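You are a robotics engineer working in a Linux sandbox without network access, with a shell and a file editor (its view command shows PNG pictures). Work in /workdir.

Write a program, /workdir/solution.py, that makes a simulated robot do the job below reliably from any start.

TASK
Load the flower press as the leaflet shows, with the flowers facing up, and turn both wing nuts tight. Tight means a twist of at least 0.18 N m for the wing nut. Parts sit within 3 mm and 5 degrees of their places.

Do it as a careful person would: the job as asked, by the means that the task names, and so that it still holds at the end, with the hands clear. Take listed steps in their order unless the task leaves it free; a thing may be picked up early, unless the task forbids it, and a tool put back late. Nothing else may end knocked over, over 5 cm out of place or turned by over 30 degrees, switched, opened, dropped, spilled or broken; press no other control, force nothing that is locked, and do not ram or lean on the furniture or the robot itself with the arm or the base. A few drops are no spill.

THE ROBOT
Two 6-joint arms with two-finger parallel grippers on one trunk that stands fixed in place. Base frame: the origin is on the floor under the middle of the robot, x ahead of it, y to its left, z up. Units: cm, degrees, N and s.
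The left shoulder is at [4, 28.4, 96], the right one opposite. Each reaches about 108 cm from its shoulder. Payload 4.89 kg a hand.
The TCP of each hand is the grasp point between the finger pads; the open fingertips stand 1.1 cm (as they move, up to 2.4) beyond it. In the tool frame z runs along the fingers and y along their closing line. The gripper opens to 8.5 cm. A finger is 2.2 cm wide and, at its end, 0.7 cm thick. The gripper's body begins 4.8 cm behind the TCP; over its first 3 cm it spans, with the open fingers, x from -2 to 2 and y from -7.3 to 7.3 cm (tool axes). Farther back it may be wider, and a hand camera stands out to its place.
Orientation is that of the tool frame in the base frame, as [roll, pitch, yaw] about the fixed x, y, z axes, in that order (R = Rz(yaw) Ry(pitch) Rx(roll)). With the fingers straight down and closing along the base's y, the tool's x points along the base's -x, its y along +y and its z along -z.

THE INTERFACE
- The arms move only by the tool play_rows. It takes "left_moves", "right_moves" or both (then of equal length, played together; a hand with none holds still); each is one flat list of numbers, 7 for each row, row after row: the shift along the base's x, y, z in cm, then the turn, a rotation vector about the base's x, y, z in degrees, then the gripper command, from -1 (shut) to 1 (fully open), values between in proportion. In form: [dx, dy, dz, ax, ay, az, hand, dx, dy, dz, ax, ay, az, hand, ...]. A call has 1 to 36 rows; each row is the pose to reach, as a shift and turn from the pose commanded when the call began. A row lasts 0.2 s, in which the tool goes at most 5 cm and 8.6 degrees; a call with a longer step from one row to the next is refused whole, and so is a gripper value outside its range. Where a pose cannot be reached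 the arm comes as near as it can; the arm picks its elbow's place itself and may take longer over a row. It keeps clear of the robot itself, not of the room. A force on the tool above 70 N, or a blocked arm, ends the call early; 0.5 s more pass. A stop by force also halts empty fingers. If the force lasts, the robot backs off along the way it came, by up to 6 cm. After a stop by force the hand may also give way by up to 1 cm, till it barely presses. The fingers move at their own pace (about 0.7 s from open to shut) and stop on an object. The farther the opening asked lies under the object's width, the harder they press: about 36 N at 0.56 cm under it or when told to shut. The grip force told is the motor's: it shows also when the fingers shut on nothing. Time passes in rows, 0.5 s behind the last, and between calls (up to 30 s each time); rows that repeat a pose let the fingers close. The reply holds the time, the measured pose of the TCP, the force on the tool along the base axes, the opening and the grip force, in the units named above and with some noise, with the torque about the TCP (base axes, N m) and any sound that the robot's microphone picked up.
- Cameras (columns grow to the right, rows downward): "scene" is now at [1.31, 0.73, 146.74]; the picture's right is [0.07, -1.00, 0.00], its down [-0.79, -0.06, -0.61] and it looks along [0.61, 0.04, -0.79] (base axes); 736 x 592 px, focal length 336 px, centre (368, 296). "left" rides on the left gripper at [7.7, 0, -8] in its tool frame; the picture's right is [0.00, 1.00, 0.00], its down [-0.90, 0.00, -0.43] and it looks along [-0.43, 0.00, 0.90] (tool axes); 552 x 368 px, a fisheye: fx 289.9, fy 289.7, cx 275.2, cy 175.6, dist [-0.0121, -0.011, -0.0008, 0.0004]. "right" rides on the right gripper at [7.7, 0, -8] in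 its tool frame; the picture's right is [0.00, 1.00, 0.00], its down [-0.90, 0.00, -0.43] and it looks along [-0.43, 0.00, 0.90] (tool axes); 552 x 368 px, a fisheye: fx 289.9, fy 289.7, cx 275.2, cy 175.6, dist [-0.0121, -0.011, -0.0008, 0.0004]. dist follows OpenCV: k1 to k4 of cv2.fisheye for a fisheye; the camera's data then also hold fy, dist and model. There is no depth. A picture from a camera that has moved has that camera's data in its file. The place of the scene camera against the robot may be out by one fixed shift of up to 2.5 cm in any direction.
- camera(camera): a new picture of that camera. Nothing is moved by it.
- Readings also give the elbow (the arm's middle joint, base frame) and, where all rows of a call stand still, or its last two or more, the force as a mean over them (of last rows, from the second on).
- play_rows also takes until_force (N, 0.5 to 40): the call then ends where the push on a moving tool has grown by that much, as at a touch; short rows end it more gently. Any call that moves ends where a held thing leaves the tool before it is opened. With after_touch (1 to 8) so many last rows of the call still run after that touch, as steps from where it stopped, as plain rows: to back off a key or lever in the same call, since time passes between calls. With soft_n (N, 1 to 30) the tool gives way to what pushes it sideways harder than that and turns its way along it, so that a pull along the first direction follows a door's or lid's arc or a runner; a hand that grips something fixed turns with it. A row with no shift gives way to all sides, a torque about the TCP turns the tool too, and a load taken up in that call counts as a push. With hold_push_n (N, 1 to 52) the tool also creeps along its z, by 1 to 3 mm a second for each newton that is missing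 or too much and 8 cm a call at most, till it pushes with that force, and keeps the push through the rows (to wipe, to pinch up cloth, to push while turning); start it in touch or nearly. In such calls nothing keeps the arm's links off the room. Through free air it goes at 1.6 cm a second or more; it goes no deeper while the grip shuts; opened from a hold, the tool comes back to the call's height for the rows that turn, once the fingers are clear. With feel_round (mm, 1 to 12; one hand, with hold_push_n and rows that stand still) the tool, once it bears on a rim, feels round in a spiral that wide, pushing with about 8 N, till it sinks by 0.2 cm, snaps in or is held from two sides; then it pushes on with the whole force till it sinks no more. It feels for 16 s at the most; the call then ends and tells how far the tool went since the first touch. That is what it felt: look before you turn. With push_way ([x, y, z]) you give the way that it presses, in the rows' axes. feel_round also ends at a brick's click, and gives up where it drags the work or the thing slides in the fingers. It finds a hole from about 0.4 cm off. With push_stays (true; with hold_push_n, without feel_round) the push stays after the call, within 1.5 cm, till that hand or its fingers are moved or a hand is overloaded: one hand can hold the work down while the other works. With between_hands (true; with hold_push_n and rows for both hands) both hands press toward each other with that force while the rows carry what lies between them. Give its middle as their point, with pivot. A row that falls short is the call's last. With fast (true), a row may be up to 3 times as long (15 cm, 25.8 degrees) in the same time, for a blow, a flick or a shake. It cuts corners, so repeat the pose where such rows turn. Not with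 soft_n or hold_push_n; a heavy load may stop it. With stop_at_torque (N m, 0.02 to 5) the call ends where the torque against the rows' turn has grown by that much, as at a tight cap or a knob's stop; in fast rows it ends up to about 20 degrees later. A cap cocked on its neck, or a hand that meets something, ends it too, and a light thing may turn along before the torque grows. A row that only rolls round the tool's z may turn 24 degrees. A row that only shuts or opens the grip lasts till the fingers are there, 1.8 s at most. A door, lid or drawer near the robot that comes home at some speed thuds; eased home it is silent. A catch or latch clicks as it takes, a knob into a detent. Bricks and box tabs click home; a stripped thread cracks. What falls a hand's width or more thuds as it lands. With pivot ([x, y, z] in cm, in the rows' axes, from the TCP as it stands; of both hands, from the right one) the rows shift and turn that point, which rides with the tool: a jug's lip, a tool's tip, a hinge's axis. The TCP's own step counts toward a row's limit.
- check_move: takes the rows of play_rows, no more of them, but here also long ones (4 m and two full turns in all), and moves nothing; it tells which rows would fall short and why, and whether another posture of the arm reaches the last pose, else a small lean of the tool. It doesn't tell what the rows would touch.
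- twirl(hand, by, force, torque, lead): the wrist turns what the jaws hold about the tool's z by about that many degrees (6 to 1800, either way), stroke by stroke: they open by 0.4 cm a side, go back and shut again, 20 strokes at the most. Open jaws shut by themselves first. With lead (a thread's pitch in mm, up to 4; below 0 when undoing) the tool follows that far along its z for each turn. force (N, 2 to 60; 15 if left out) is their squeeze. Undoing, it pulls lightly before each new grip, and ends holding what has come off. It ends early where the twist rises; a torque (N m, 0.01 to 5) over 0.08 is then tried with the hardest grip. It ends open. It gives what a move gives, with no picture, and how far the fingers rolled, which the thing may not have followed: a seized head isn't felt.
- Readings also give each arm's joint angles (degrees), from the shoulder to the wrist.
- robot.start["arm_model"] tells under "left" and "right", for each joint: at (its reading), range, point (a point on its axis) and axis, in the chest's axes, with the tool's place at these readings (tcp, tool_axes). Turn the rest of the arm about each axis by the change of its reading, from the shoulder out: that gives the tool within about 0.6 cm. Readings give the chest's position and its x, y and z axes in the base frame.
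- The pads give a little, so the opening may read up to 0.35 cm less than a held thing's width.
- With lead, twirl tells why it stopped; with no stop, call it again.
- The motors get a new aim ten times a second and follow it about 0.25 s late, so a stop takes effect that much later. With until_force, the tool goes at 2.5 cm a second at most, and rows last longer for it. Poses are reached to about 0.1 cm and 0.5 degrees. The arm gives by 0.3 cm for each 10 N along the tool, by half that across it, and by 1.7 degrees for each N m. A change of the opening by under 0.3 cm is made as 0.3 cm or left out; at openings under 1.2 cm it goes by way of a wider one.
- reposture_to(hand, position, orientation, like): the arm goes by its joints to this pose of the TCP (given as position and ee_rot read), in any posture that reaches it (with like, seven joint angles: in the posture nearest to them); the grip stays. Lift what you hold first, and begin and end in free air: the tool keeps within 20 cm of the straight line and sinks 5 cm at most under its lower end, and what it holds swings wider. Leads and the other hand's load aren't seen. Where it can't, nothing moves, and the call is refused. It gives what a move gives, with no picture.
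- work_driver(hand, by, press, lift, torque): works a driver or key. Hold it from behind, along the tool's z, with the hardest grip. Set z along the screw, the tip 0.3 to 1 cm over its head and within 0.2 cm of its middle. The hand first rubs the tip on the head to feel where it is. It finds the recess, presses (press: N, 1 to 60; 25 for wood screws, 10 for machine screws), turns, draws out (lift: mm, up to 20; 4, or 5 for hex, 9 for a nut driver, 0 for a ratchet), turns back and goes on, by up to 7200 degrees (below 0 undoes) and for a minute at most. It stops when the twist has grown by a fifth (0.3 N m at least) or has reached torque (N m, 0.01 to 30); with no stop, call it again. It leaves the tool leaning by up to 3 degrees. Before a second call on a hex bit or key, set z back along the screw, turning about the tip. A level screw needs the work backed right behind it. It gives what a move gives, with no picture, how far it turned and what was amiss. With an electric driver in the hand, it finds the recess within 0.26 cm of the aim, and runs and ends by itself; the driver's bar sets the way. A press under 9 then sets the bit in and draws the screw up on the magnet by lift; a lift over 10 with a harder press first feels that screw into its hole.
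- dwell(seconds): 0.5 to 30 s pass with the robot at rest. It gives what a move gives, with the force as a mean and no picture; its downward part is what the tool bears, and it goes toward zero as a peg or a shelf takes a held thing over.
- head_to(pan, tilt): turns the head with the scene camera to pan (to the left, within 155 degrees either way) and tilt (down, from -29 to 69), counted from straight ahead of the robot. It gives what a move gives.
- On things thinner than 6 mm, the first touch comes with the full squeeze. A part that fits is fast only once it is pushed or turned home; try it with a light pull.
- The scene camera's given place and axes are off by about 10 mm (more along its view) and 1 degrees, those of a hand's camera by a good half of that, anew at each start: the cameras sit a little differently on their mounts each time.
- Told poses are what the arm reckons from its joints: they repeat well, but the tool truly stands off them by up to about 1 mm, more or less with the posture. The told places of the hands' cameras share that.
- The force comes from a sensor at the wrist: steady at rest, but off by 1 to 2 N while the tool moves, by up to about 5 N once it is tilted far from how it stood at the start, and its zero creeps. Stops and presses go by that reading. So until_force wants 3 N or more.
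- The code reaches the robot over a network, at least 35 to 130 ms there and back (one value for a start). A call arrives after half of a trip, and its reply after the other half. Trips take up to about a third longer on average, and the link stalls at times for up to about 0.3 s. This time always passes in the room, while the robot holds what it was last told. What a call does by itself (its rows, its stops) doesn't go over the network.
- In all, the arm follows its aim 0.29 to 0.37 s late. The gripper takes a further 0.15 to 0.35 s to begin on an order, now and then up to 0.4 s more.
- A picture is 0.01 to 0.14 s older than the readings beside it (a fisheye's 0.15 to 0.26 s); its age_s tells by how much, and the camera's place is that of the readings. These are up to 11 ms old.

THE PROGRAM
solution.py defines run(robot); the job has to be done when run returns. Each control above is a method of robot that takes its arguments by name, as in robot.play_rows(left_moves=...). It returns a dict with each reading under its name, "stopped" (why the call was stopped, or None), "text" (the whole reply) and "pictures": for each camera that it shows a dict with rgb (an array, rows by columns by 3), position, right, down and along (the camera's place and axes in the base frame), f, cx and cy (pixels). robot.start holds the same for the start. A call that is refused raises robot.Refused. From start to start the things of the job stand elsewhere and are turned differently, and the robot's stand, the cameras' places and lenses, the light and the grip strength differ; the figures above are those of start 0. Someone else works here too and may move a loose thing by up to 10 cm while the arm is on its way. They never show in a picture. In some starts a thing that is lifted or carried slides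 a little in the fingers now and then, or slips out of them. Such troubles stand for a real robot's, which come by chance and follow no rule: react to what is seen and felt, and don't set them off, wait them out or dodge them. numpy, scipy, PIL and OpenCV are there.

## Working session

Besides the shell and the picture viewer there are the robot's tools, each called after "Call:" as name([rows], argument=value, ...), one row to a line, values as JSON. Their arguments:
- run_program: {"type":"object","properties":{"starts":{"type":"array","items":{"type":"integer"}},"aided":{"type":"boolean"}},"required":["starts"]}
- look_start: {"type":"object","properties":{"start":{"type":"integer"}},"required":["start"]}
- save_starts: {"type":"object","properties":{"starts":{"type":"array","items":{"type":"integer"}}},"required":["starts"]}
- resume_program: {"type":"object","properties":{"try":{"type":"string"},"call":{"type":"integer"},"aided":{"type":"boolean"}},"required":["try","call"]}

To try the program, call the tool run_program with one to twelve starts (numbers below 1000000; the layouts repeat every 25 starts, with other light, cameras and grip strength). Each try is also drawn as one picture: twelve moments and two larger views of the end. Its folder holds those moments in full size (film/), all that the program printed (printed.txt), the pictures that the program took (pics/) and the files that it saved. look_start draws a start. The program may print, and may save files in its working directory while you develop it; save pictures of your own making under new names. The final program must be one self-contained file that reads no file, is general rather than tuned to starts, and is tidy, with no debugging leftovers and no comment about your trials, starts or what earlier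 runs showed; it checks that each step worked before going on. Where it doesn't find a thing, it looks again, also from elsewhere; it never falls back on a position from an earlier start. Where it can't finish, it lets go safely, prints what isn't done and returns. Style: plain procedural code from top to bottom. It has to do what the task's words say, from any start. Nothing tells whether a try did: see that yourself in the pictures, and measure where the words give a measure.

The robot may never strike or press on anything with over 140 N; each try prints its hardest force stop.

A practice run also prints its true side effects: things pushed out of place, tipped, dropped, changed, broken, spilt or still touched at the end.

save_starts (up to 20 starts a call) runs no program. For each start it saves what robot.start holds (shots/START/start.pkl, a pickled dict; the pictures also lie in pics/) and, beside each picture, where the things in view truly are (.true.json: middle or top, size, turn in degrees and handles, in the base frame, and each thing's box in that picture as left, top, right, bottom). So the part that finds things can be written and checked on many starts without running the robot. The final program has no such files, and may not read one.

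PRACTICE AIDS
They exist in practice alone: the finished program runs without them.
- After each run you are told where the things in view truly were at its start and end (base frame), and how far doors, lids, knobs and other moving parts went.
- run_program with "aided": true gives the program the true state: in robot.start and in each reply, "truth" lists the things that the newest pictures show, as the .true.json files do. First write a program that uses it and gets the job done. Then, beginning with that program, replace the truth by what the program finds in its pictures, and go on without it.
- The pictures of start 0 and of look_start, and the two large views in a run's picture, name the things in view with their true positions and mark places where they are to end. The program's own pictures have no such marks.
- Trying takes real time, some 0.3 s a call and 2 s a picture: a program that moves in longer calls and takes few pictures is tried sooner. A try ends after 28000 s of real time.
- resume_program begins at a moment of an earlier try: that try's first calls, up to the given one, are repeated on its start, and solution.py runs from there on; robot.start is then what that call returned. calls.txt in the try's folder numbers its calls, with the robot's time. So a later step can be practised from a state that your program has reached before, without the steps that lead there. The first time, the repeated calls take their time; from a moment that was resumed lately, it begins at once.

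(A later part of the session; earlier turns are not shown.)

Call:
run_program(starts=[100,102,103,105,106,110], aided=true)

```text
start 100: the program ran to its end; ended at 605 s after 257 calls; force stops 0; side effects: none; picture: runs/032_start100/film.png
truly, at the start (base frame, cm): press base middle [68.2, 9.6, 78.2], turned -107.0 degrees; pink flower blotter middle [43.4, 20.1, 76.2], turned -45.0 degrees; plain blotter middle [49.3, 26.0, 76.2], turned -45.0 degrees; blue flower blotter middle [86.8, -11.4, 76.2], turned -45.0 degrees; plain blotter middle [37.5, 14.1, 76.2], turned -45.0 degrees; yellow flower blotter middle [55.3, 32.0, 76.3], turned -45.0 degrees; plain blotter middle [92.8, -5.5, 76.3], turned -45.0 degrees; press plate middle [80.9, -17.4, 76.6], turned -45.0 degrees; washer middle [72.5, -20.1, 75.9], turned -45.0 degrees; washer middle [78.1, -25.8, 75.9], turned -45.0 degrees; wing nut middle [56.2, 2.5, 75.9], turned -45.0 degrees; wing nut middle [63.3, -4.6, 75.9], turned -45.0 degrees; stencil wallet middle [77.4, 49.9, 90.7], turned -135.0 degrees; flower press leaflet middle [91.5, 19.4, 87.4], turned -45.0 degrees; baking paper roll middle [72.1, 57.3, 88.8], turned -135.0 degrees; grey silicone mat middle [72.9, 8.9, 74.1], turned -135.0 degrees
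truly, at the end (base frame, cm): press base middle [68.2, 9.6, 78.2], turned -107.0 degrees; pink flower blotter middle [68.1, 9.5, 77.0], turned 74.0 degrees; plain blotter middle [68.1, 9.7, 78.2], turned 73.0 degrees; blue flower blotter middle [68.2, 9.6, 77.8], turned 73.0 degrees; plain blotter middle [68.2, 9.6, 77.4], turned 73.0 degrees; yellow flower blotter middle [68.3, 9.6, 78.6], turned 73.0 degrees; plain blotter middle [68.2, 9.7, 79.0], turned 74.0 degrees; press plate middle [68.2, 9.7, 79.8], turned 73.0 degrees; washer middle [65.9, 1.9, 80.5], turned 96.0 degrees; washer middle [70.5, 17.2, 80.5], turned 96.0 degrees; wing nut middle [65.9, 1.9, 82.0], turned -92.0 degrees; wing nut middle [63.3, -4.6, 75.9], turned -45.0 degrees; cling film box middle [67.8, 60.0, 93.2], turned -135.0 degrees; transfer tape roll middle [70.3, 72.1, 90.7], turned -135.0 degrees; baking paper roll middle [72.2, 57.3, 88.7], turned -135.0 degrees; grey woven basket middle [74.6, 61.5, 85.8], turned -135.0 degrees
.0, 50.0, 0.0, 68.0, 118.0, 90.0, 54.0]
[166 p44] check_grip plate d[-0.03, -0.0, -0.08] [-0.0, 0.0, -0.0] world [74.32, 7.86, 83.78] y-16.49 t0.3 T[74.3, 7.8, 84.4] y-17.0 t1
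[170 p45] check_grip plate d[0.19, -0.0, -0.04] [-0.0, -0.6, 0.0] world [68.14, 9.39, 80.31] y73.38 t0.6 T[68.2, 9.6, 80.9] y73.0 t0
[175 p46] load_layer plate -> True at 425.0
[177 p47] find_small [('washer', [72.5, -20.2, 75.6]), ('nut', [63.4, -4.5, 74.7]), ('nut', [56.3, 2.6, 74.7])]
[181 p49] sight_washer right True [72.51, -20.18, 75.84] y0.00 t0.0 T[72.5, -20.1, 75.9] y-45.0 t0
[186 p49] take right washer w2.05 f41.8 tilt 0 q[7.0, 40.0, 0.0, 87.0, 127.0, 90.0, -15.0]
[188 p50] check_grip washer d[-0.05, 0.01, 0.0] [0.0, 0.1, -0.0] world [73.25, 8.08, 83.75] y-16.30 t0.3 T[73.2, 8.1, 83.8] y-84.0 t0
[194 p50] thread_washer done T[65.9, 1.9, 80.5] y96.0 t0
[198 p52] sight_washer right True [65.88, 1.91, 80.46] y0.00 t0.0 T[65.9, 1.9, 80.5] y96.0 t0
[198 p52] fit_washer -1 -> True at 470.8
[207 p56] find_small [('nut', [63.4, -4.5, 74.7]), ('nut', [56.3, 2.6, 74.7]), ('washer', [78.1, -26.0, 75.5])]
[212 p58] sight_washer right True [78.17, -25.82, 75.83] y0.00 t0.0 T[78.1, -25.8, 75.9] y-45.0 t0
[217 p58] take right washer w2.01 f42.1 tilt 0 q[2.0, 45.0, 0.0, 78.0, 123.0, 90.0, -20.0]
[219 p59] check_grip washer d[-0.05, 0.01, 0.0] [0.0, 0.1, -0.0] world [73.33, 8.06, 83.74] y-16.50 t0.1 T[73.2, 8.1, 83.8] y-84.0 t0
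[225 p59] thread_washer done T[70.5, 17.3, 80.5] y96.0 t0
[229 p61] sight_washer right True [70.53, 17.26, 80.5] y0.00 t0.0 T[70.5, 17.3, 80.5] y96.0 t0
[229 p61] fit_washer 1 -> True at 538.4
[229 p61] find_small [('nut', [63.4, -4.5, 74.7]), ('nut', [56.3, 2.6, 74.7])]
[236 p64] nut_pose [56.26, 2.48, 74.99] y135.14 t0.0 mid[56.26, 2.48, 75.93] roll 0 q0.93 T[56.2, 2.5, 75.9] y-45.0 t0
[236 p64] plan_threading (np.float64(0.5217509836524796), 'right', 202.5)
[241 p64] take right nut w1.4 f27.8 tilt 0 q[30.0, 37.0, 0.0, 93.0, 130.0, 90.0, 52.0]
[243 p65] nut_in_hand q0.97
[243 p65] check_grip nut d[-0.0, 0.0, 0.0] [0.0, -0.0, 0.0] world [73.24, 8.04, 83.01] y140.90 t0.2 T[73.2, 8.1, 84.0] y-39.0 t0
[247 p65] upward_force 0.5 z84.51 nut [65.91, 1.95, 81.77] y-87.20 t0.1
[253 p65] upward_force -2.8 z84.02 nut [65.91, 1.95, 81.28] y87.80 t0.0
[256 p65] start_nut -1 -> True at 600.0
Stopped: end of test. Not done: starting a nut, running a nut down, starting a nut, running a nut down, tightening a nut, tightening a nut, tightening a nut.
[257 p65] real time 1230 cpu 59

start 102: the program ran to its end; ended at 750 s after 302 calls; force stops 0; side effects: none; picture: runs/032_start102/film.png
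truly, at the start (base frame, cm): press base middle [79.2, 0.9, 78.2], turned -159.0 degrees; pink flower blotter middle [46.9, 16.6, 76.2], turned -45.0 degrees; plain blotter middle [52.9, 22.5, 76.2], turned -45.0 degrees; blue flower blotter middle [90.4, -15.0, 76.2], turned -45.0 degrees; plain blotter middle [41.0, 10.6, 76.2], turned -45.0 degrees; yellow flower blotter middle [58.8, 28.4, 76.3], turned -45.0 degrees; plain blotter middle [96.3, -9.0, 76.3], turned -45.0 degrees; press plate middle [84.4, -20.9, 76.6], turned -45.0 degrees; washer middle [76.0, -23.7, 75.9], turned -45.0 degrees; washer middle [81.7, -29.3, 75.9], turned -45.0 degrees; wing nut middle [62.2, 5.1, 75.8], turned -31.0 degrees; wing nut middle [64.8, -5.3, 75.7], turned -60.0 degrees; flower pressing board middle [68.6, 0.7, 75.1], turned -45.0 degrees; grey silicone mat middle [76.4, 5.4, 74.1], turned -135.0 degrees; stencil wallet middle [81.0, 46.4, 90.7], turned -135.0 degrees; cling film box middle [71.3, 56.5, 93.2], turned -135.0 degrees
truly, at the end (base frame, cm): press base middle [79.3, 1.0, 78.2], turned -160.0 degrees; pink flower blotter middle [79.3, 1.0, 77.0], turned 20.0 degrees; plain blotter middle [79.3, 1.0, 77.4], turned 20.0 degrees; blue flower blotter middle [79.3, 1.0, 77.8], turned 20.0 degrees; plain blotter middle [79.3, 1.1, 78.2], turned 20.0 degrees; yellow flower blotter middle [79.3, 1.0, 78.6], turned 20.0 degrees; plain blotter middle [79.3, 1.0, 79.0], turned 20.0 degrees; press plate middle [79.3, 1.0, 79.8], turned 20.0 degrees; washer middle [71.8, -1.8, 80.5], turned 32.0 degrees; washer middle [86.8, 3.7, 80.5], turned 172.0 degrees; wing nut middle [62.0, 5.2, 75.7], turned -31.0 degrees; wing nut middle [71.7, -1.8, 82.0], turned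 -102.0 degrees; cling film box middle [71.3, 56.5, 93.2], turned -135.0 degrees; transfer tape roll middle [73.8, 68.6, 90.7], turned -135.0 degrees; baking paper roll middle [75.7, 53.8, 88.7], turned -135.0 degrees
0
[216 p52] take right washer w2.03 f22.0 tilt 0 q[4.0, 43.0, 0.0, 82.0, 124.0, 90.0, -18.0]
[218 p53] check_grip washer d[-0.0, -0.03, 0.0] [-0.0, 0.0, 0.0] world [77.43, 5.77, 83.78] y110.10 t0.3 T[77.4, 5.8, 83.9] y43.0 t0
[224 p53] thread_washer done T[71.8, -1.9, 80.5] y42.0 t0
[228 p55] sight_washer right True [71.78, -1.91, 80.35] y0.00 t0.0 T[71.8, -1.9, 80.5] y42.0 t0
[228 p55] fit_washer -1 -> True at 563.1
[228 p55] find_small [('washer', [81.6, -29.4, 75.6]), ('nut', [65.2, -5.1, 74.7]), ('nut', [62.2, 5.8, 74.7])]
[232 p57] sight_washer right True [81.7, -29.32, 75.73] y0.00 t0.0 T[81.7, -29.3, 75.9] y-45.0 t0
[237 p57] take right washer w2.03 f21.8 tilt 14 q[1.0, 55.0, 0.0, 55.0, 97.0, 95.0, -20.0]
[239 p58] check_grip washer d[-0.05, -0.02, -0.01] [0.0, 0.0, 0.0] world [77.19, 6.46, 83.77] y110.45 t13.9 T[77.2, 6.4, 83.9] y43.0 t14
[246 p59] check_grip washer d[0.06, -0.01, 0.02] [0.0, 0.0, 0.0] world [81.26, -4.61, 83.79] y-69.48 t13.8 T[81.3, -4.6, 83.9] y-137.0 t14
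[251 p59] thread_washer done T[86.8, 3.7, 80.5] y162.0 t0
[256 p61] sight_washer right True [86.79, 3.73, 80.44] y0.00 t0.0 T[86.8, 3.7, 80.5] y162.0 t0
[256 p61] fit_washer 1 -> True at 630.5
[256 p61] find_small [('nut', [65.2, -5.1, 74.7]), ('nut', [62.2, 5.8, 74.7])]
[264 p64] nut_pose [65.8, -5.06, 75.73] y-60.15 t88.1 mid[64.98, -5.52, 75.7] roll -17 q0.96 T[65.0, -5.5, 75.7] y-59.0 t90
[264 p64] plan_standing 1.1 right goal [64.53, -11.97, 75.25] y0.00 t22.0
[269 p64] take right nut w0.94 f16.3 tilt 21 q[17.0, 34.0, 0.0, 107.0, 159.0, 79.0, 19.0]
[274 p64] start_nut -1 -> False at 678.4
[274 p64] find_small [('nut', [62.2, 5.8, 74.7]), ('nut', [64.5, -12.0, 75.0])]
[281 p67] nut_pose [64.52, -11.92, 74.95] y-3.61 t0.0 mid[64.52, -11.92, 75.89] roll 0 q0.95 T[64.5, -11.9, 75.9] y-3.0 t0
[281 p67] plan_threading (np.float64(0.34942963313437264), 'right', 22.5)
[286 p67] take right nut w1.4 f17.8 tilt 0 q[16.0, 36.0, 0.0, 95.0, 131.0, 90.0, -4.0]
[288 p68] nut_in_hand q0.94
[288 p68] check_grip nut d[0.04, -0.0, 0.0] [-0.0, 0.0, 0.0] world [81.08, -4.03, 83.07] y-92.40 t0.1 T[81.1, -4.1, 84.0] y-92.0 t0
[292 p68] upward_force -0.1 z84.48 nut [71.8, -1.83, 81.77] y82.30 t0.2
[298 p68] upward_force -3.2 z84.03 nut [71.77, -1.78, 81.32] y-102.50 t0.4
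[301 p68] start_nut -1 -> True at 745.0
Stopped: end of test. Not done: starting a nut, running a nut down, starting a nut, running a nut down, tightening a nut, tightening a nut, tightening a nut.
[302 p68] real time 1636 cpu 71

start 103: the program ran to its end; ended at 803 s after 346 calls; force stops 0; side effects: none; picture: runs/032_start103/film.png
truly, at the start (base frame, cm): press base middle [69.1, 2.8, 78.2], turned -113.0 degrees; pink flower blotter middle [46.9, 9.5, 76.2], turned -45.0 degrees; plain blotter middle [52.9, 15.4, 76.2], turned -45.0 degrees; blue flower blotter middle [90.4, -22.0, 76.2], turned -45.0 degrees; plain blotter middle [41.0, 3.5, 76.2], turned -45.0 degrees; yellow flower blotter middle [58.8, 21.4, 76.3], turned -45.0 degrees; plain blotter middle [96.3, -16.1, 76.3], turned -45.0 degrees; press plate middle [84.4, -28.0, 76.6], turned -45.0 degrees; washer middle [76.0, -30.7, 75.9], turned -45.0 degrees; washer middle [81.7, -36.4, 75.9], turned -45.0 degrees; wing nut middle [75.1, -7.4, 75.8], turned 75.0 degrees; wing nut middle [72.6, -14.6, 75.8], turned 91.0 degrees; flower pressing board middle [68.6, -6.4, 75.1], turned -45.0 degrees; grey silicone mat middle [76.4, -1.7, 74.1], turned -135.0 degrees; stencil wallet middle [81.0, 39.3, 90.7], turned -135.0 degrees; cling film box middle [71.3, 49.4, 93.2], turned -135.0 degrees
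truly, at the end (base frame, cm): press base middle [69.1, 2.7, 78.2], turned -114.0 degrees; pink flower blotter middle [69.0, 2.7, 77.0], turned 67.0 degrees; plain blotter middle [69.0, 2.6, 77.4], turned 67.0 degrees; blue flower blotter middle [69.0, 2.8, 77.8], turned 66.0 degrees; plain blotter middle [69.1, 2.7, 78.2], turned 66.0 degrees; yellow flower blotter middle [69.0, 2.6, 78.6], turned 67.0 degrees; plain blotter middle [69.1, 2.8, 79.0], turned 66.0 degrees; press plate middle [69.0, 2.7, 79.8], turned 66.0 degrees; washer middle [65.9, -4.6, 80.5], turned 134.0 degrees; washer middle [72.2, 10.1, 80.5], turned 134.0 degrees; wing nut middle [65.8, -4.6, 82.0], turned 73.0 degrees; wing nut middle [72.6, -14.9, 75.7], turned 91.0 degrees; cling film box middle [71.3, 49.4, 93.2], turned -135.0 degrees; transfer tape roll middle [73.8, 61.5, 90.7], turned -135.0 degrees
 y134.0 t1
[255 p65] check_grip washer d[-0.0, 0.0, 0.0] [-0.0, 0.0, 0.0] world [64.13, 4.91, 83.74] y156.70 t0.2 T[64.2, 4.9, 83.9] y134.0 t1
[261 p66] check_grip washer d[-0.0, 0.0, 0.0] [0.0, 0.0, 0.0] world [64.09, 4.89, 83.76] y156.70 t0.2 T[64.2, 4.9, 84.0] y134.0 t1
[267 p66] thread_washer done T[72.2, 10.1, 80.5] y134.0 t0
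[271 p68] sight_washer right True [72.19, 10.09, 80.39] y0.00 t0.0 T[72.2, 10.1, 80.5] y134.0 t0
[271 p68] fit_washer 1 -> True at 621.5
[271 p68] find_small [('nut', [72.7, -14.6, 74.7]), ('nut', [75.0, -7.3, 74.7])]
[278 p71] nut_pose [74.14, -7.44, 75.69] y74.84 t89.4 mid[75.05, -7.69, 75.68] roll 17 q0.95 T[75.1, -7.7, 75.7] y75.0 t90
[278 p71] plan_standing inf None
[278 p71] plan_shifting 0.0 right
[283 p71] take right nut w1.0 f29.4 tilt 0 q[17.0, 50.0, 0.0, 67.0, 117.0, 90.0, 6.0]
[288 p71] start_nut -1 -> False at 661.6
[288 p71] find_small [('nut', [72.7, -14.6, 74.7]), ('nut', [56.0, -10.5, 75.8])]
[295 p74] nut_pose [56.06, -10.56, 75.66] y73.52 t87.3 mid[56.97, -10.81, 75.62] roll 17 q0.96 T[57.0, -10.8, 75.7] y75.0 t90
[295 p74] plan_standing 2.4 left goal [53.92, -4.18, 75.25] y-150.00 t22.0
[295 p74] start_nut -1 -> False at 679.0
[295 p74] find_small [('nut', [72.7, -14.6, 74.7]), ('nut', [56.1, -10.6, 75.7])]
[304 p77] nut_pose [56.07, -10.57, 75.66] y74.25 t89.1 mid[56.98, -10.83, 75.68] roll 17 q0.96 T[57.0, -10.8, 75.7] y75.0 t90
[304 p77] plan_standing 0.8 left goal [53.92, -4.18, 75.25] y-150.00 t22.0
[310 p77] take left nut w0.95 f28.9 tilt 19 q[35.0, 54.0, 0.0, 57.0, 92.0, 92.0, -132.0]
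[317 p77] start_nut -1 -> False at 734.9
[317 p77] find_small [('nut', [72.7, -14.6, 74.7]), ('nut', [53.9, -4.2, 75.0])]
[324 p80] nut_pose [53.97, -4.38, 74.98] y29.91 t0.0 mid[53.97, -4.38, 75.92] roll 0 q0.95 T[54.0, -4.3, 75.9] y-150.0 t0
[324 p80] plan_threading (np.float64(0.4738849477575049), 'left', -22.5)
[329 p80] take left nut w1.4 f30.8 tilt 0 q[32.0, 37.0, 0.0, 93.0, 130.0, 90.0, 40.0]
[331 p81] nut_in_hand q0.89
[331 p81] check_grip nut d[-0.0, 0.0, 0.0] [0.0, -0.0, -0.0] world [73.9, 0.65, 83.08] y-1.10 t0.3 T[73.9, 0.6, 84.0] y179.0 t0
[335 p81] upward_force 0.6 z84.47 nut [65.91, -4.55, 81.77] y77.50 t0.1
[341 p81] upward_force -2.8 z83.97 nut [65.89, -4.57, 81.27] y-107.40 t0.2
[344 p81] start_nut -1 -> True at 795.6
Stopped: end of test. Not done: starting a nut, running a nut down, starting a nut, running a nut down, tightening a nut, tightening a nut, tightening a nut.
[346 p81] real time 1562 cpu 68

start 105: the program ran to its end; ended at 721 s after 302 calls; force stops 0; side effects: none; picture: runs/032_start105/film.png
truly, at the start (base frame, cm): press base middle [67.7, 27.8, 78.2], turned -55.0 degrees; pink flower blotter middle [43.4, 34.2, 76.2], turned -45.0 degrees; plain blotter middle [49.4, 40.2, 76.2], turned -45.0 degrees; blue flower blotter middle [86.8, 2.7, 76.2], turned -45.0 degrees; plain blotter middle [37.5, 28.3, 76.2], turned -45.0 degrees; yellow flower blotter middle [55.3, 46.1, 76.3], turned -45.0 degrees; plain blotter middle [92.8, 8.6, 76.3], turned -45.0 degrees; press plate middle [80.9, -3.3, 76.6], turned -45.0 degrees; washer middle [72.5, -6.0, 75.9], turned -45.0 degrees; washer middle [78.1, -11.7, 75.9], turned -45.0 degrees; wing nut middle [54.0, 18.5, 75.7], turned 19.0 degrees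; wing nut middle [63.5, 15.8, 75.8], turned -171.0 degrees; stencil wallet middle [77.5, 64.0, 90.7], turned -135.0 degrees; flower press leaflet middle [91.6, 33.6, 87.4], turned -45.0 degrees; grey silicone mat middle [72.9, 23.1, 74.1], turned -135.0 degrees; flower pressing board middle [65.1, 18.4, 75.1], turned -45.0 degrees
truly, at the end (base frame, cm): press base middle [67.7, 27.8, 78.2], turned -55.0 degrees; pink flower blotter middle [67.7, 27.9, 77.0], turned 125.0 degrees; plain blotter middle [67.7, 27.8, 77.4], turned 125.0 degrees; blue flower blotter middle [67.7, 27.9, 77.8], turned 125.0 degrees; plain blotter middle [67.7, 27.8, 79.0], turned 125.0 degrees; yellow flower blotter middle [67.7, 27.8, 78.6], turned 125.0 degrees; plain blotter middle [67.7, 27.8, 78.2], turned 125.0 degrees; press plate middle [67.6, 27.9, 79.8], turned 125.0 degrees; washer middle [72.3, 21.3, 80.5], turned -167.0 degrees; washer middle [63.1, 34.4, 80.5], turned -167.0 degrees; wing nut middle [72.3, 21.3, 82.1], turned 93.0 degrees; wing nut middle [63.3, 15.8, 75.7], turned -171.0 degrees; cling film box middle [67.8, 74.1, 93.2], turned -135.0 degrees; baking paper roll middle [72.2, 71.5, 88.7], turned -135.0 degrees; stencil wallet middle [77.5, 64.0, 90.7], turned -135.0 degrees; transfer tape roll middle [70.3, 86.3, 90.7], turned -135.0 degrees
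45.0 t0
[215 p55] take left washer w2.01 f38.7 tilt 0 q[26.0, 55.0, 0.0, 58.0, 113.0, 90.0, 4.0]
[217 p56] check_grip washer d[-0.03, 0.0, 0.0] [0.0, 0.0, -0.0] world [72.09, 30.98, 83.75] y35.10 t0.2 T[72.0, 30.9, 83.8] y13.0 t0
[223 p56] thread_washer done T[72.3, 21.3, 80.5] y-167.0 t0
[228 p58] sight_washer left True [72.28, 21.34, 80.4] y0.00 t0.0 T[72.3, 21.3, 80.5] y-167.0 t0
[228 p58] fit_washer -1 -> True at 551.7
[228 p58] find_small [('washer', [78.2, -11.8, 75.5]), ('nut', [63.6, 15.9, 74.7]), ('nut', [53.8, 18.8, 74.7])]
[232 p60] sight_washer left True [78.15, -11.63, 75.76] y0.00 t0.0 T[78.1, -11.7, 75.9] y-45.0 t0
[237 p60] take left washer w2.01 f38.8 tilt 0 q[28.0, 71.0, 0.0, 27.0, 97.0, 90.0, 5.0]
[239 p61] check_grip washer d[-0.1, -0.01, 0.0] [0.0, 0.0, 0.0] world [72.13, 30.95, 83.77] y34.90 t0.0 T[72.0, 30.9, 83.9] y13.0 t1
[246 p62] check_grip washer d[0.05, -0.01, 0.0] [-0.0, 0.0, 0.0] world [63.28, 24.73, 83.85] y-144.80 t0.2 T[63.3, 24.7, 84.0] y-167.0 t0
[251 p62] thread_washer done T[63.1, 34.4, 80.5] y-167.0 t0
[256 p64] sight_washer left True [63.08, 34.4, 80.43] y0.00 t0.0 T[63.1, 34.4, 80.5] y-167.0 t0
[256 p64] fit_washer 1 -> True at 608.7
[256 p64] find_small [('nut', [63.6, 15.9, 74.7]), ('nut', [53.8, 18.8, 74.7])]
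[264 p67] nut_pose [53.49, 19.31, 75.7] y18.03 t89.2 mid[53.78, 18.42, 75.69] roll 18 q0.97 T[53.8, 18.4, 75.7] y19.0 t90
[264 p67] plan_standing 0.9 left goal [54.53, 12.14, 75.25] y-120.00 t22.0
[270 p67] take left nut w0.96 f29.8 tilt 21 q[21.0, 29.0, 0.0, 108.0, 132.0, 110.0, 159.0]
[275 p67] start_nut -1 -> False at 658.2
[275 p67] find_small [('nut', [63.6, 15.9, 74.7]), ('nut', [54.5, 12.1, 75.0])]
[282 p70] nut_pose [54.64, 12.14, 74.97] y58.18 t0.0 mid[54.64, 12.14, 75.91] roll 0 q0.96 T[54.6, 12.1, 75.9] y-122.0 t0
[282 p70] plan_threading (np.float64(0.5247472498495869), 'left', -22.5)
[287 p70] take left nut w1.4 f28.1 tilt 0 q[18.0, 27.0, 0.0, 111.0, 138.0, 90.0, 54.0]
[289 p71] nut_in_hand q0.82
[289 p71] check_grip nut d[-0.0, -0.0, 0.0] [-0.0, -0.0, 0.0] world [71.9, 30.88, 83.05] y57.60 t0.1 T[71.9, 30.8, 84.0] y-122.0 t0
[292 p71] upward_force -0.1 z84.43 nut [72.28, 21.28, 81.74] y97.30 t0.1
[298 p71] upward_force -3.2 z83.99 nut [72.26, 21.24, 81.3] y-87.40 t0.1
[301 p71] start_nut -1 -> True at 715.6
Stopped: end of test. Not done: starting a nut, running a nut down, starting a nut, running a nut down, tightening a nut, tightening a nut, tightening a nut.
[302 p71] real time 1488 cpu 64

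start 106: the program ran to its end; ended at 955 s after 390 calls; force stops 0; side effects: none; picture: runs/032_start106/film.png
truly, at the start (base frame, cm): press base middle [76.7, 13.6, 78.2], turned 151.0 degrees; pink flower blotter middle [47.0, 23.6, 76.2], turned -45.0 degrees; plain blotter middle [52.9, 29.6, 76.2], turned -45.0 degrees; blue flower blotter middle [90.4, -7.9, 76.2], turned -45.0 degrees; plain blotter middle [41.0, 17.7, 76.2], turned -45.0 degrees; yellow flower blotter middle [58.8, 35.5, 76.3], turned -45.0 degrees; plain blotter middle [96.3, -2.0, 76.3], turned -45.0 degrees; press plate middle [84.4, -13.9, 76.6], turned -45.0 degrees; washer middle [76.0, -16.6, 75.9], turned -45.0 degrees; washer middle [81.7, -22.3, 75.9], turned -45.0 degrees; wing nut middle [63.4, 3.7, 75.7], turned 74.0 degrees; wing nut middle [62.4, 8.9, 75.8], turned -68.0 degrees; flower pressing board middle [68.6, 7.8, 75.1], turned -45.0 degrees; grey silicone mat middle [76.4, 12.4, 74.1], turned -135.0 degrees; stencil wallet middle [81.0, 53.4, 90.7], turned -135.0 degrees; flower press leaflet middle [95.1, 23.0, 87.4], turned -45.0 degrees
truly, at the end (base frame, cm): press base middle [76.8, 13.6, 78.2], turned 151.0 degrees; pink flower blotter middle [76.7, 13.6, 77.0], turned 151.0 degrees; plain blotter middle [76.8, 13.5, 77.4], turned 150.0 degrees; blue flower blotter middle [76.8, 13.6, 77.8], turned -29.0 degrees; plain blotter middle [76.8, 13.6, 78.2], turned -30.0 degrees; yellow flower blotter middle [76.8, 13.5, 78.6], turned -30.0 degrees; plain blotter middle [76.7, 13.7, 79.0], turned -29.0 degrees; press plate middle [76.7, 13.7, 79.8], turned -29.0 degrees; washer middle [83.7, 9.7, 80.5], turned 178.0 degrees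; washer middle [69.8, 17.5, 80.5], turned 175.0 degrees; wing nut middle [63.4, 3.5, 75.7], turned 74.0 degrees; wing nut middle [83.7, 9.7, 82.1], turned -87.0 degrees; cling film box middle [71.3, 63.5, 93.2], turned -135.0 degrees; transfer tape roll middle [73.8, 75.6, 90.7], turned -135.0 degrees; baking paper roll middle [75.7, 60.9, 88.7], turned -135.0 degrees
met something on the way to the washer
[305 p69] recover recovered
[305 p69] find_small [('nut', [63.1, 3.8, 74.7]), ('nut', [62.7, 8.9, 74.7]), ('washer', [69.7, 17.5, 81.0])]
[309 p71] sight_washer left True [69.75, 17.51, 81.0] y-5.25 t31.3 T[69.8, 17.6, 81.1] y171.0 t32
Trying again: the fingers met something on the way to the washer
[316 p71] recover recovered
[316 p71] find_small [('nut', [63.1, 3.8, 74.7]), ('nut', [62.7, 8.9, 74.7]), ('washer', [69.7, 17.5, 81.0])]
[320 p73] sight_washer left True [69.76, 17.51, 80.96] y-24.61 t31.6 T[69.8, 17.6, 81.1] y171.0 t32
Trying again: the fingers did not get hold of the washer
[329 p73] recover recovered
[329 p73] find_small [('nut', [63.1, 3.8, 74.7]), ('nut', [62.7, 8.9, 74.7]), ('washer', [69.8, 17.5, 81.0])]
[333 p75] sight_washer left True [69.7, 17.5, 80.39] y43.17 t11.7 T[69.7, 17.5, 80.5] y175.0 t0
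Trying again: the fingers met something on the way to the washer
[340 p75] recover recovered
[340 p75] find_small [('nut', [63.1, 3.8, 74.7]), ('nut', [62.7, 8.9, 74.7]), ('washer', [69.7, 17.5, 80.4])]
[344 p77] sight_washer left True [69.73, 17.48, 80.4] y0.00 t0.0 T[69.7, 17.5, 80.5] y175.0 t0
[344 p77] fit_washer 1 -> True at 842.2
[344 p77] find_small [('nut', [63.1, 3.8, 74.7]), ('nut', [62.7, 8.9, 74.7])]
[352 p80] nut_pose [63.4, 9.05, 75.63] y-67.74 t89.4 mid[62.54, 8.69, 75.64] roll -17 q0.95 T[62.5, 8.7, 75.7] y-68.0 t90
[352 p80] plan_standing 0.9 left goal [64.48, -4.86, 75.21] y0.00 t22.0
[357 p80] take left nut w0.96 f29.5 tilt 19 q[26.0, 34.0, 0.0, 102.0, 142.0, 108.0, 18.0]
[362 p80] start_nut -1 -> False at 886.1
[362 p80] find_small [('nut', [63.1, 3.8, 74.7]), ('nut', [64.5, -4.9, 74.9])]
[370 p83] nut_pose [64.53, -4.87, 74.9] y-2.04 t0.0 mid[64.53, -4.87, 75.84] roll 0 q0.96 T[64.5, -4.8, 75.9] y-1.0 t0
[370 p83] plan_threading (np.float64(0.3574545466345577), 'left', -22.5)
[375 p83] take left nut w1.4 f30.1 tilt 0 q[28.0, 46.0, 0.0, 76.0, 122.0, 90.0, 4.0]
[377 p84] nut_in_hand q0.91
[377 p84] check_grip nut d[0.04, 0.0, -0.0] [-0.0, -0.0, -0.0] world [79.33, 18.21, 82.99] y83.20 t0.2 T[79.3, 18.2, 84.0] y83.0 t0
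[380 p84] upward_force 0.3 z84.48 nut [83.71, 9.67, 81.76] y97.60 t0.2
[386 p84] upward_force -2.9 z83.93 nut [83.68, 9.68, 81.21] y-87.40 t0.2
[389 p84] start_nut -1 -> True at 949.1
Stopped: end of test. Not done: starting a nut, running a nut down, starting a nut, running a nut down, tightening a nut, tightening a nut, tightening a nut.
[390 p84] real time 1937 cpu 79

start 110: the program ran to its end; ended at 856 s after 361 calls; force stops 0; side effects: none; picture: runs/032_start110/film.png
truly, at the start (base frame, cm): press base middle [75.6, 0.7, 78.2], turned -45.0 degrees; pink flower blotter middle [50.5, 13.0, 76.2], turned -45.0 degrees; plain blotter middle [56.4, 19.0, 76.2], turned -45.0 degrees; blue flower blotter middle [93.9, -18.5, 76.2], turned -45.0 degrees; plain blotter middle [44.5, 7.1, 76.2], turned -45.0 degrees; yellow flower blotter middle [62.4, 24.9, 76.3], turned -45.0 degrees; plain blotter middle [99.8, -12.6, 76.3], turned -45.0 degrees; press plate middle [88.0, -24.4, 76.6], turned -45.0 degrees; washer middle [79.6, -27.2, 75.9], turned -45.0 degrees; washer middle [85.2, -32.9, 75.9], turned -45.0 degrees; wing nut middle [66.5, 0.3, 75.8], turned 138.0 degrees; wing nut middle [72.3, -7.3, 75.8], turned 121.0 degrees; stencil wallet middle [84.5, 42.8, 90.7], turned -135.0 degrees; cling film box middle [74.8, 52.9, 93.2], turned -135.0 degrees; flower pressing board middle [72.1, -2.8, 75.1], turned -45.0 degrees; baking paper roll middle [79.2, 50.3, 88.8], turned -135.0 degrees
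truly, at the end (base frame, cm): press base middle [75.6, 0.7, 78.2], turned -45.0 degrees; pink flower blotter middle [75.5, 0.7, 77.0], turned 135.0 degrees; plain blotter middle [75.6, 0.7, 78.2], turned 135.0 degrees; blue flower blotter middle [75.7, 0.8, 77.8], turned 135.0 degrees; plain blotter middle [75.6, 0.7, 77.4], turned 135.0 degrees; yellow flower blotter middle [75.7, 0.8, 78.6], turned 135.0 degrees; plain blotter middle [75.7, 0.8, 79.0], turned 135.0 degrees; press plate middle [75.6, 0.7, 79.8], turned 135.0 degrees; washer middle [81.2, -5.0, 80.5], turned 158.0 degrees; washer middle [69.9, 6.3, 80.5], turned -158.0 degrees; wing nut middle [64.5, -10.5, 75.7], turned 138.0 degrees; wing nut middle [81.2, -5.0, 82.1], turned 83.0 degrees; cling film box middle [74.8, 53.0, 93.2], turned -135.0 degrees; transfer tape roll middle [77.3, 65.1, 90.7], turned -135.0 degrees
.0 t0
[259 p60] take right washer w2.05 f29.5 tilt 0 q[-3.0, 52.0, 0.0, 65.0, 116.0, 90.0, 20.0]
[261 p61] check_grip washer d[0.0, 0.0, 0.0] [0.0, 0.0, -0.0] world [79.32, 4.54, 83.77] y44.90 t0.2 T[79.3, 4.5, 83.8] y23.0 t0
[269 p61] thread_washer done T[70.0, 6.3, 80.5] y-158.0 t0
[274 p63] sight_washer right True [69.9, 6.32, 80.46] y0.00 t0.0 T[70.0, 6.3, 80.5] y-158.0 t0
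[274 p63] fit_washer 1 -> True at 657.6
[274 p63] find_small [('nut', [72.3, -7.4, 74.7]), ('nut', [66.3, 0.5, 74.7])]
[284 p66] nut_pose [65.67, -0.31, 75.75] y138.47 t88.4 mid[66.28, 0.4, 75.78] roll -19 q0.94 T[66.3, 0.4, 75.7] y138.0 t90
[284 p66] plan_standing inf None
[284 p66] plan_shifting 3.3 right
[289 p66] take right nut w1.01 f20.2 tilt 12 q[24.0, 42.0, 0.0, 88.0, 142.0, 90.0, 0.0]
[294 p66] start_nut -1 -> False at 703.0
[294 p66] find_small [('nut', [72.3, -7.4, 74.7]), ('nut', [63.8, -11.2, 75.7])]
[301 p69] nut_pose [63.86, -11.22, 75.71] y139.63 t87.9 mid[64.46, -10.5, 75.75] roll -17 q0.83 T[64.5, -10.5, 75.7] y139.0 t90
[301 p69] plan_standing 1.6 left goal [61.71, -4.81, 75.27] y0.00 t22.0
[301 p69] start_nut -1 -> False at 720.5
[301 p69] find_small [('nut', [72.3, -7.4, 74.7]), ('nut', [63.9, -11.2, 75.7])]
[310 p72] start_nut -1 -> False at 746.0
[310 p72] find_small [('nut', [72.3, -7.4, 74.7])]
[317 p75] nut_pose [71.56, -8.04, 75.7] y120.35 t89.9 mid[72.37, -7.57, 75.7] roll 17 q0.97 T[72.4, -7.5, 75.7] y121.0 t90
[317 p75] plan_standing 3.9 left goal [63.83, -6.94, 75.27] y180.00 t22.0
[324 p75] take left nut w0.97 f21.1 tilt 17 q[25.0, 67.0, 0.0, 31.0, 82.0, 85.0, -97.0]
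[332 p75] start_nut -1 -> False at 792.0
[332 p75] find_small [('nut', [63.8, -6.9, 75.0])]
[339 p78] nut_pose [63.78, -7.01, 75.0] y0.50 t0.0 mid[63.78, -7.01, 75.94] roll 0 q0.71 T[63.8, -7.0, 75.9] y-179.0 t0
[339 p78] plan_threading (np.float64(0.9663988083696563), 'left', -22.5)
[345 p78] take left nut w1.4 f20.5 tilt 0 q[30.0, 47.0, 0.0, 74.0, 121.0, 90.0, 8.0]
[347 p79] nut_in_hand q0.93
[347 p79] check_grip nut d[-0.0, 0.0, 0.0] [-0.0, 0.0, 0.0] world [79.35, 4.53, 83.08] y67.40 t0.3 T[79.4, 4.5, 84.0] y-112.0 t0
[350 p79] upward_force 0.6 z84.51 nut [81.26, -5.0, 81.81] y87.20 t0.1
[356 p79] upward_force -3.5 z84.02 nut [81.28, -5.04, 81.32] y-97.60 t0.1
[359 p79] start_nut -1 -> True at 849.2
Stopped: end of test. Not done: starting a nut, running a nut down, starting a nut, running a nut down, tightening a nut, tightening a nut, tightening a nut.
[361 p79] real time 1650 cpu 85
```

```bash
cd /workdir; for d in runs/032_*; do echo == $d; grep -n "Trying\|STOP\|NOTE\|calibrate\|False\|search" $d/printed.txt | grep -v "start_nut" | cut -c1-170; grep -c check_grip $d/printed.txt; done
```

```text
== runs/032_start100
1:[23 p10] calibrate left top 74.92 mount [-0.39, 0.66, 0.12, -0.27, 0.27, -0.28]
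2:[42 p18] calibrate right top 75.00 mount [0.11, -0.31, -0.74, 0.11, 0.07, -0.31]
17
== runs/032_start102
1:[23 p10] calibrate left top 74.98 mount [0.16, -0.21, -0.2, -0.1, 0.17, 0.03]
2:[42 p18] calibrate right top 74.96 mount [-0.18, -0.24, -0.6, -0.08, -0.56, 0.3]
32:[160 p40] load_layer plain -> False at 420.4
20
== runs/032_start103
1:[23 p10] calibrate left top 74.95 mount [0.2, -0.06, 0.95, 0.34, -0.19, 0.05]
2:[42 p18] calibrate right top 74.98 mount [0.06, -0.12, -0.71, -0.13, 0.56, 0.72]
24
== runs/032_start105
1:[23 p10] calibrate left top 74.95 mount [0.3, 0.1, -0.65, -0.07, -0.91, -0.08]
2:[42 p18] calibrate right top 74.99 mount [-0.35, -0.31, -0.18, -0.25, 0.18, -0.21]
24
== runs/032_start106
1:[29 p12] calibrate left top 74.92 mount [-0.03, -0.29, -1.4, 0.15, -0.07, 0.41]
2:[48 p20] calibrate right top 74.94 mount [-0.14, -0.25, 1.2, 0.11, -0.33, 0.16]
21:[121 p33] STOP stopped in row 5 (left hand): the held thing left the tool; the commanded pose is now the measured one
22:Trying again: stopped in row 5 (left hand): the held thing left the tool; the commanded pose is now the measured one
24:[127 p34] search_card plain [41.07, 17.37, 75.76] y-48.37 t0.0
37:[177 p43] STOP stopped in row 6 (left hand): the held thing left the tool; the commanded pose is now the measured one
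38:Trying again: stopped in row 6 (left hand): the held thing left the tool; the commanded pose is now the measured one
40:[183 p44] search_card plain [93.37, -0.46, 75.86] y-54.68 t0.0
66:[281 p65] fit_washer 1 -> False at 706.1
69:Trying again: the fingers met something on the way to the washer
73:Trying again: the fingers met something on the way to the washer
77:Trying again: the fingers met something on the way to the washer
81:Trying again: the fingers did not get hold of the washer
85:Trying again: the fingers met something on the way to the washer
19
== runs/032_start110
1:[29 p12] calibrate left top 74.97 mount [-0.16, -0.3, 0.75, 0.87, 0.65, -0.64]
2:[48 p20] calibrate right top 75.01 mount [-0.19, -0.33, 0.21, 0.01, -0.02, -0.19]
21:Trying again: the press is not at its place
35:[181 p44] load_layer plain -> False at 456.8
17
```

```bash
cd /workdir; sed -n 17,70p runs/032_start106/printed.txt | cut -c1-190; echo; sed -n 14,30p runs/032_start110/printed.txt | cut -c1-190
```

```text
[106 p31] check_grip blue d[0.02, 0.0, -0.02] [-0.0, 0.2, -0.1] world [76.69, 13.65, 80.28] y-29.47 t0.2 T[76.7, 13.6, 80.5] y-29.0 t1
[111 p32] load_layer blue -> True at 320.7
[114 p33] sight_card left plain True [41.03, 17.63, 75.9] y-45.07 t0.0 T[41.0, 17.7, 76.2] y-45.0 t0
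[120 p33] take left plain w5.4 f30.4 tilt 0 q[17.0, 13.0, 0.0, 133.0, 146.0, 90.0, 152.0]
[121 p33] STOP stopped in row 5 (left hand): the held thing left the tool; the commanded pose is now the measured one
Trying again: stopped in row 5 (left hand): the held thing left the tool; the commanded pose is now the measured one
[124 p33] recover recovered
[127 p34] search_card plain [41.07, 17.37, 75.76] y-48.37 t0.0
[130 p35] sight_card left plain True [41.1, 17.38, 75.88] y-48.20 t0.0 T[41.1, 17.4, 76.2] y-48.0 t0
[135 p35] take left plain w5.4 f29.9 tilt 0 q[18.0, 14.0, 0.0, 133.0, 146.0, 90.0, 149.0]
[138 p36] check_grip plain d[-0.03, -0.01, -0.25] [0.0, -2.0, -0.1] world [73.56, 8.12, 84.28] y60.75 t1.7 T[73.6, 8.1, 84.3] y61.0 t0
[143 p37] check_grip plain d[0.01, 0.02, -0.14] [0.0, -0.6, -0.0] world [76.76, 13.59, 80.31] y-29.63 t0.6 T[76.8, 13.6, 80.3] y-30.0 t2
[148 p38] load_layer plain -> True at 414.7
[151 p39] sight_card left yellow True [58.85, 35.46, 75.95] y-45.09 t0.0 T[58.8, 35.5, 76.3] y-45.0 t0
[156 p39] take left yellow w5.4 f30.0 tilt 0 q[-8.0, 22.0, 0.0, 119.0, 141.0, 90.0, -53.0]
[158 p40] check_grip yellow d[0.05, 0.0, -0.4] [-0.0, -2.8, 0.1] world [73.77, 8.16, 84.42] y-119.72 t2.5 T[73.7, 8.2, 84.4] y-120.0 t0
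[162 p41] check_grip yellow d[0.01, -0.02, 0.04] [-0.0, 1.4, 0.1] world [76.75, 13.58, 80.16] y-29.57 t1.4 T[76.8, 13.6, 80.2] y-29.0 t3
[167 p42] load_layer yellow -> True at 454.9
[170 p43] sight_card left plain True [96.29, -1.99, 75.98] y-45.07 t0.0 T[96.3, -2.0, 76.3] y-45.0 t0
[176 p43] take left plain w5.4 f37.6 tilt 20 q[15.0, 72.0, 0.0, 31.0, 120.0, 80.0, 152.0]
[177 p43] STOP stopped in row 6 (left hand): the held thing left the tool; the commanded pose is now the measured one
Trying again: stopped in row 6 (left hand): the held thing left the tool; the commanded pose is now the measured one
[180 p43] recover recovered
[183 p44] search_card plain [93.37, -0.46, 75.86] y-54.68 t0.0
[185 p45] sight_card left plain True [93.42, -0.49, 75.93] y-54.81 t0.0 T[93.4, -0.4, 76.3] y-55.0 t0
[192 p45] take left plain w5.4 f37.7 tilt 16 q[15.0, 73.0, 0.0, 26.0, 112.0, 80.0, -39.0]
[194 p46] check_grip plain d[0.18, -0.0, -0.11] [-0.0, -0.4, 0.0] world [73.66, 8.28, 83.89] y-119.18 t15.7 T[73.5, 8.1, 84.1] y-119.0 t16
[200 p47] check_grip plain d[-0.18, 0.01, 0.04] [-0.0, 0.2, -0.1] world [73.59, 8.22, 83.85] y-119.09 t16.5 T[73.6, 8.2, 84.1] y-119.0 t17
[204 p48] check_grip plain d[0.04, -0.02, -0.0] [0.0, 0.1, 0.0] world [76.67, 13.64, 80.22] y-29.40 t0.4 T[76.7, 13.7, 80.5] y-29.0 t1
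[209 p49] load_layer plain -> True at 549.3
[212 p50] sight_card right plate True [84.4, -13.86, 75.96] y-45.07 t0.0 T[84.4, -13.9, 76.6] y-45.0 t0
[218 p50] take right plate w5.4 f38.4 tilt 0 q[11.0, 56.0, 0.0, 55.0, 111.0, 90.0, 56.0]
[220 p51] check_grip plate d[-0.01, 0.01, 0.04] [-0.0, 0.0, -0.2] world [73.61, 8.13, 83.72] y-119.04 t0.2 T[73.6, 8.1, 84.4] y-119.0 t0
[225 p52] check_grip plate d[0.02, -0.02, 0.33] [0.0, 1.9, 0.2] world [76.78, 13.61, 79.88] y-29.35 t1.8 T[76.8, 13.6, 80.5] y-29.0 t2
[230 p53] load_layer plate -> True at 594.6
[232 p54] find_small [('washer', [81.7, -22.5, 75.5]), ('washer', [76.0, -16.7, 75.5]), ('nut', [63.1, 3.8, 74.7]), ('nut', [62.7, 8.9, 74.7])]
[236 p56] sight_washer right True [76.01, -16.66, 75.75] y0.00 t0.0 T[76.0, -16.6, 75.9] y-45.0 t0
[242 p56] take right washer w2.04 f38.3 tilt 14 q[10.0, 52.0, 0.0, 62.0, 100.0, 93.0, -11.0]
[244 p57] check_grip washer d[-0.11, 0.01, 0.1] [0.0, 0.0, 0.0] world [73.76, 8.42, 83.63] y-119.43 t13.8 T[73.8, 8.5, 83.8] y173.0 t14
[249 p57] thread_washer done T[83.7, 9.8, 80.5] y177.0 t0
[254 p59] sight_washer right True [83.7, 9.72, 80.43] y0.00 t0.0 T[83.7, 9.8, 80.5] y177.0 t0
[254 p59] fit_washer -1 -> True at 648.8
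[254 p59] find_small [('washer', [81.7, -22.5, 75.5]), ('nut', [63.1, 3.8, 74.7]), ('nut', [62.7, 8.9, 74.7])]
[258 p61] sight_washer right True [81.69, -22.31, 75.72] y0.00 t0.0 T[81.7, -22.3, 75.9] y-45.0 t0
[263 p61] take right washer w1.99 f39.2 tilt 0 q[5.0, 50.0, 0.0, 68.0, 118.0, 90.0, -17.0]
[265 p62] check_grip washer d[-0.01, 0.0, 0.0] [-0.0, 0.1, 0.0] world [74.14, 9.03, 83.75] y-119.40 t0.4 T[74.1, 9.1, 83.9] y173.0 t0
[271 p63] check_grip washer d[0.01, 0.0, 0.0] [0.0, 0.1, -0.0] world [74.15, 9.01, 83.75] y-119.40 t0.2 T[74.1, 9.0, 83.9] y173.0 t0
[276 p63] thread_washer done T[69.8, 17.6, 81.1] y171.0 t33
[281 p65] sight_washer right True [69.81, 17.52, 81.02] y-0.36 t14.1 T[69.8, 17.6, 81.1] y171.0 t33
[281 p65] fit_washer 1 -> False at 706.1
[281 p65] find_small [('nut', [63.1, 3.8, 74.7]), ('nut', [62.7, 8.9, 74.7]), ('washer', [69.8, 17.5, 81.0])]
[287 p67] sight_washer left True [69.75, 17.51, 80.94] y-4.49 t30.1 T[69.8, 17.6, 81.1] y171.0 t33
Trying again: the fingers met something on the way to the washer
[295 p67] recover recovered

[90 p29] sight_card right blue True [93.91, -18.52, 76.03] y-44.96 t0.0 T[93.9, -18.5, 76.2] y-45.0 t0
[95 p29] take right blue w5.4 f29.4 tilt 8 q[9.0, 68.0, 0.0, 34.0, 107.0, 96.0, 54.0]
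[97 p30] check_grip blue d[0.05, 0.04, -0.05] [-0.0, -0.5, -0.1] world [71.29, -3.67, 84.02] y-134.44 t7.6 T[71.2, -3.7, 84.2] y-135.0 t8
[102 p31] check_grip blue d[0.14, -0.02, -0.06] [0.0, 0.0, 0.1] world [75.79, 0.65, 80.31] y135.17 t0.1 T[75.7, 0.8, 80.4] y135.0 t0
[107 p32] load_layer blue -> True at 297.1
[109 p33] sight_card right plain True [56.38, 18.93, 76.03] y-44.88 t0.0 T[56.4, 19.0, 76.2] y-45.0 t0
[114 p33] take right plain w5.4 f29.3 tilt 0 q[40.0, 51.0, 0.0, 66.0, 117.0, 90.0, -95.0]
Trying again: the press is not at its place
[128 p35] recover recovered
[131 p36] sight_card right plain True [50.44, 13.02, 75.98] y-45.24 t0.0 T[50.5, 13.1, 76.2] y-45.0 t0
[136 p36] take right plain w5.4 f29.0 tilt 0 q[39.0, 41.0, 0.0, 86.0, 126.0, 90.0, -95.0]
[138 p37] check_grip plain d[-0.03, 0.0, -0.08] [0.0, -0.4, 0.0] world [80.02, 5.24, 84.17] y-134.30 t0.7 T[80.1, 5.2, 84.3] y-134.0 t1
[142 p38] check_grip plain d[0.02, -0.01, -0.07] [0.0, 0.3, -0.0] world [75.66, 0.74, 80.32] y135.23 t0.4 T[75.7, 0.7, 80.4] y135.0 t0
[147 p39] load_layer plain -> True at 383.7
[149 p40] sight_card right yellow True [62.3, 24.92, 76.05] y-44.88 t0.0 T[62.4, 24.9, 76.3] y-45.0 t0
[154 p40] take right yellow w5.4 f28.9 tilt 0 q[42.0, 65.0, 0.0, 38.0, 103.0, 90.0, 87.0]
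[156 p41] check_grip yellow d[-0.03, 0.04, -0.05] [-0.0, -0.5, -0.1] world [71.31, -3.91, 84.15] y-134.43 t0.6 T[71.3, -3.9, 84.3] y-135.0 t1
```

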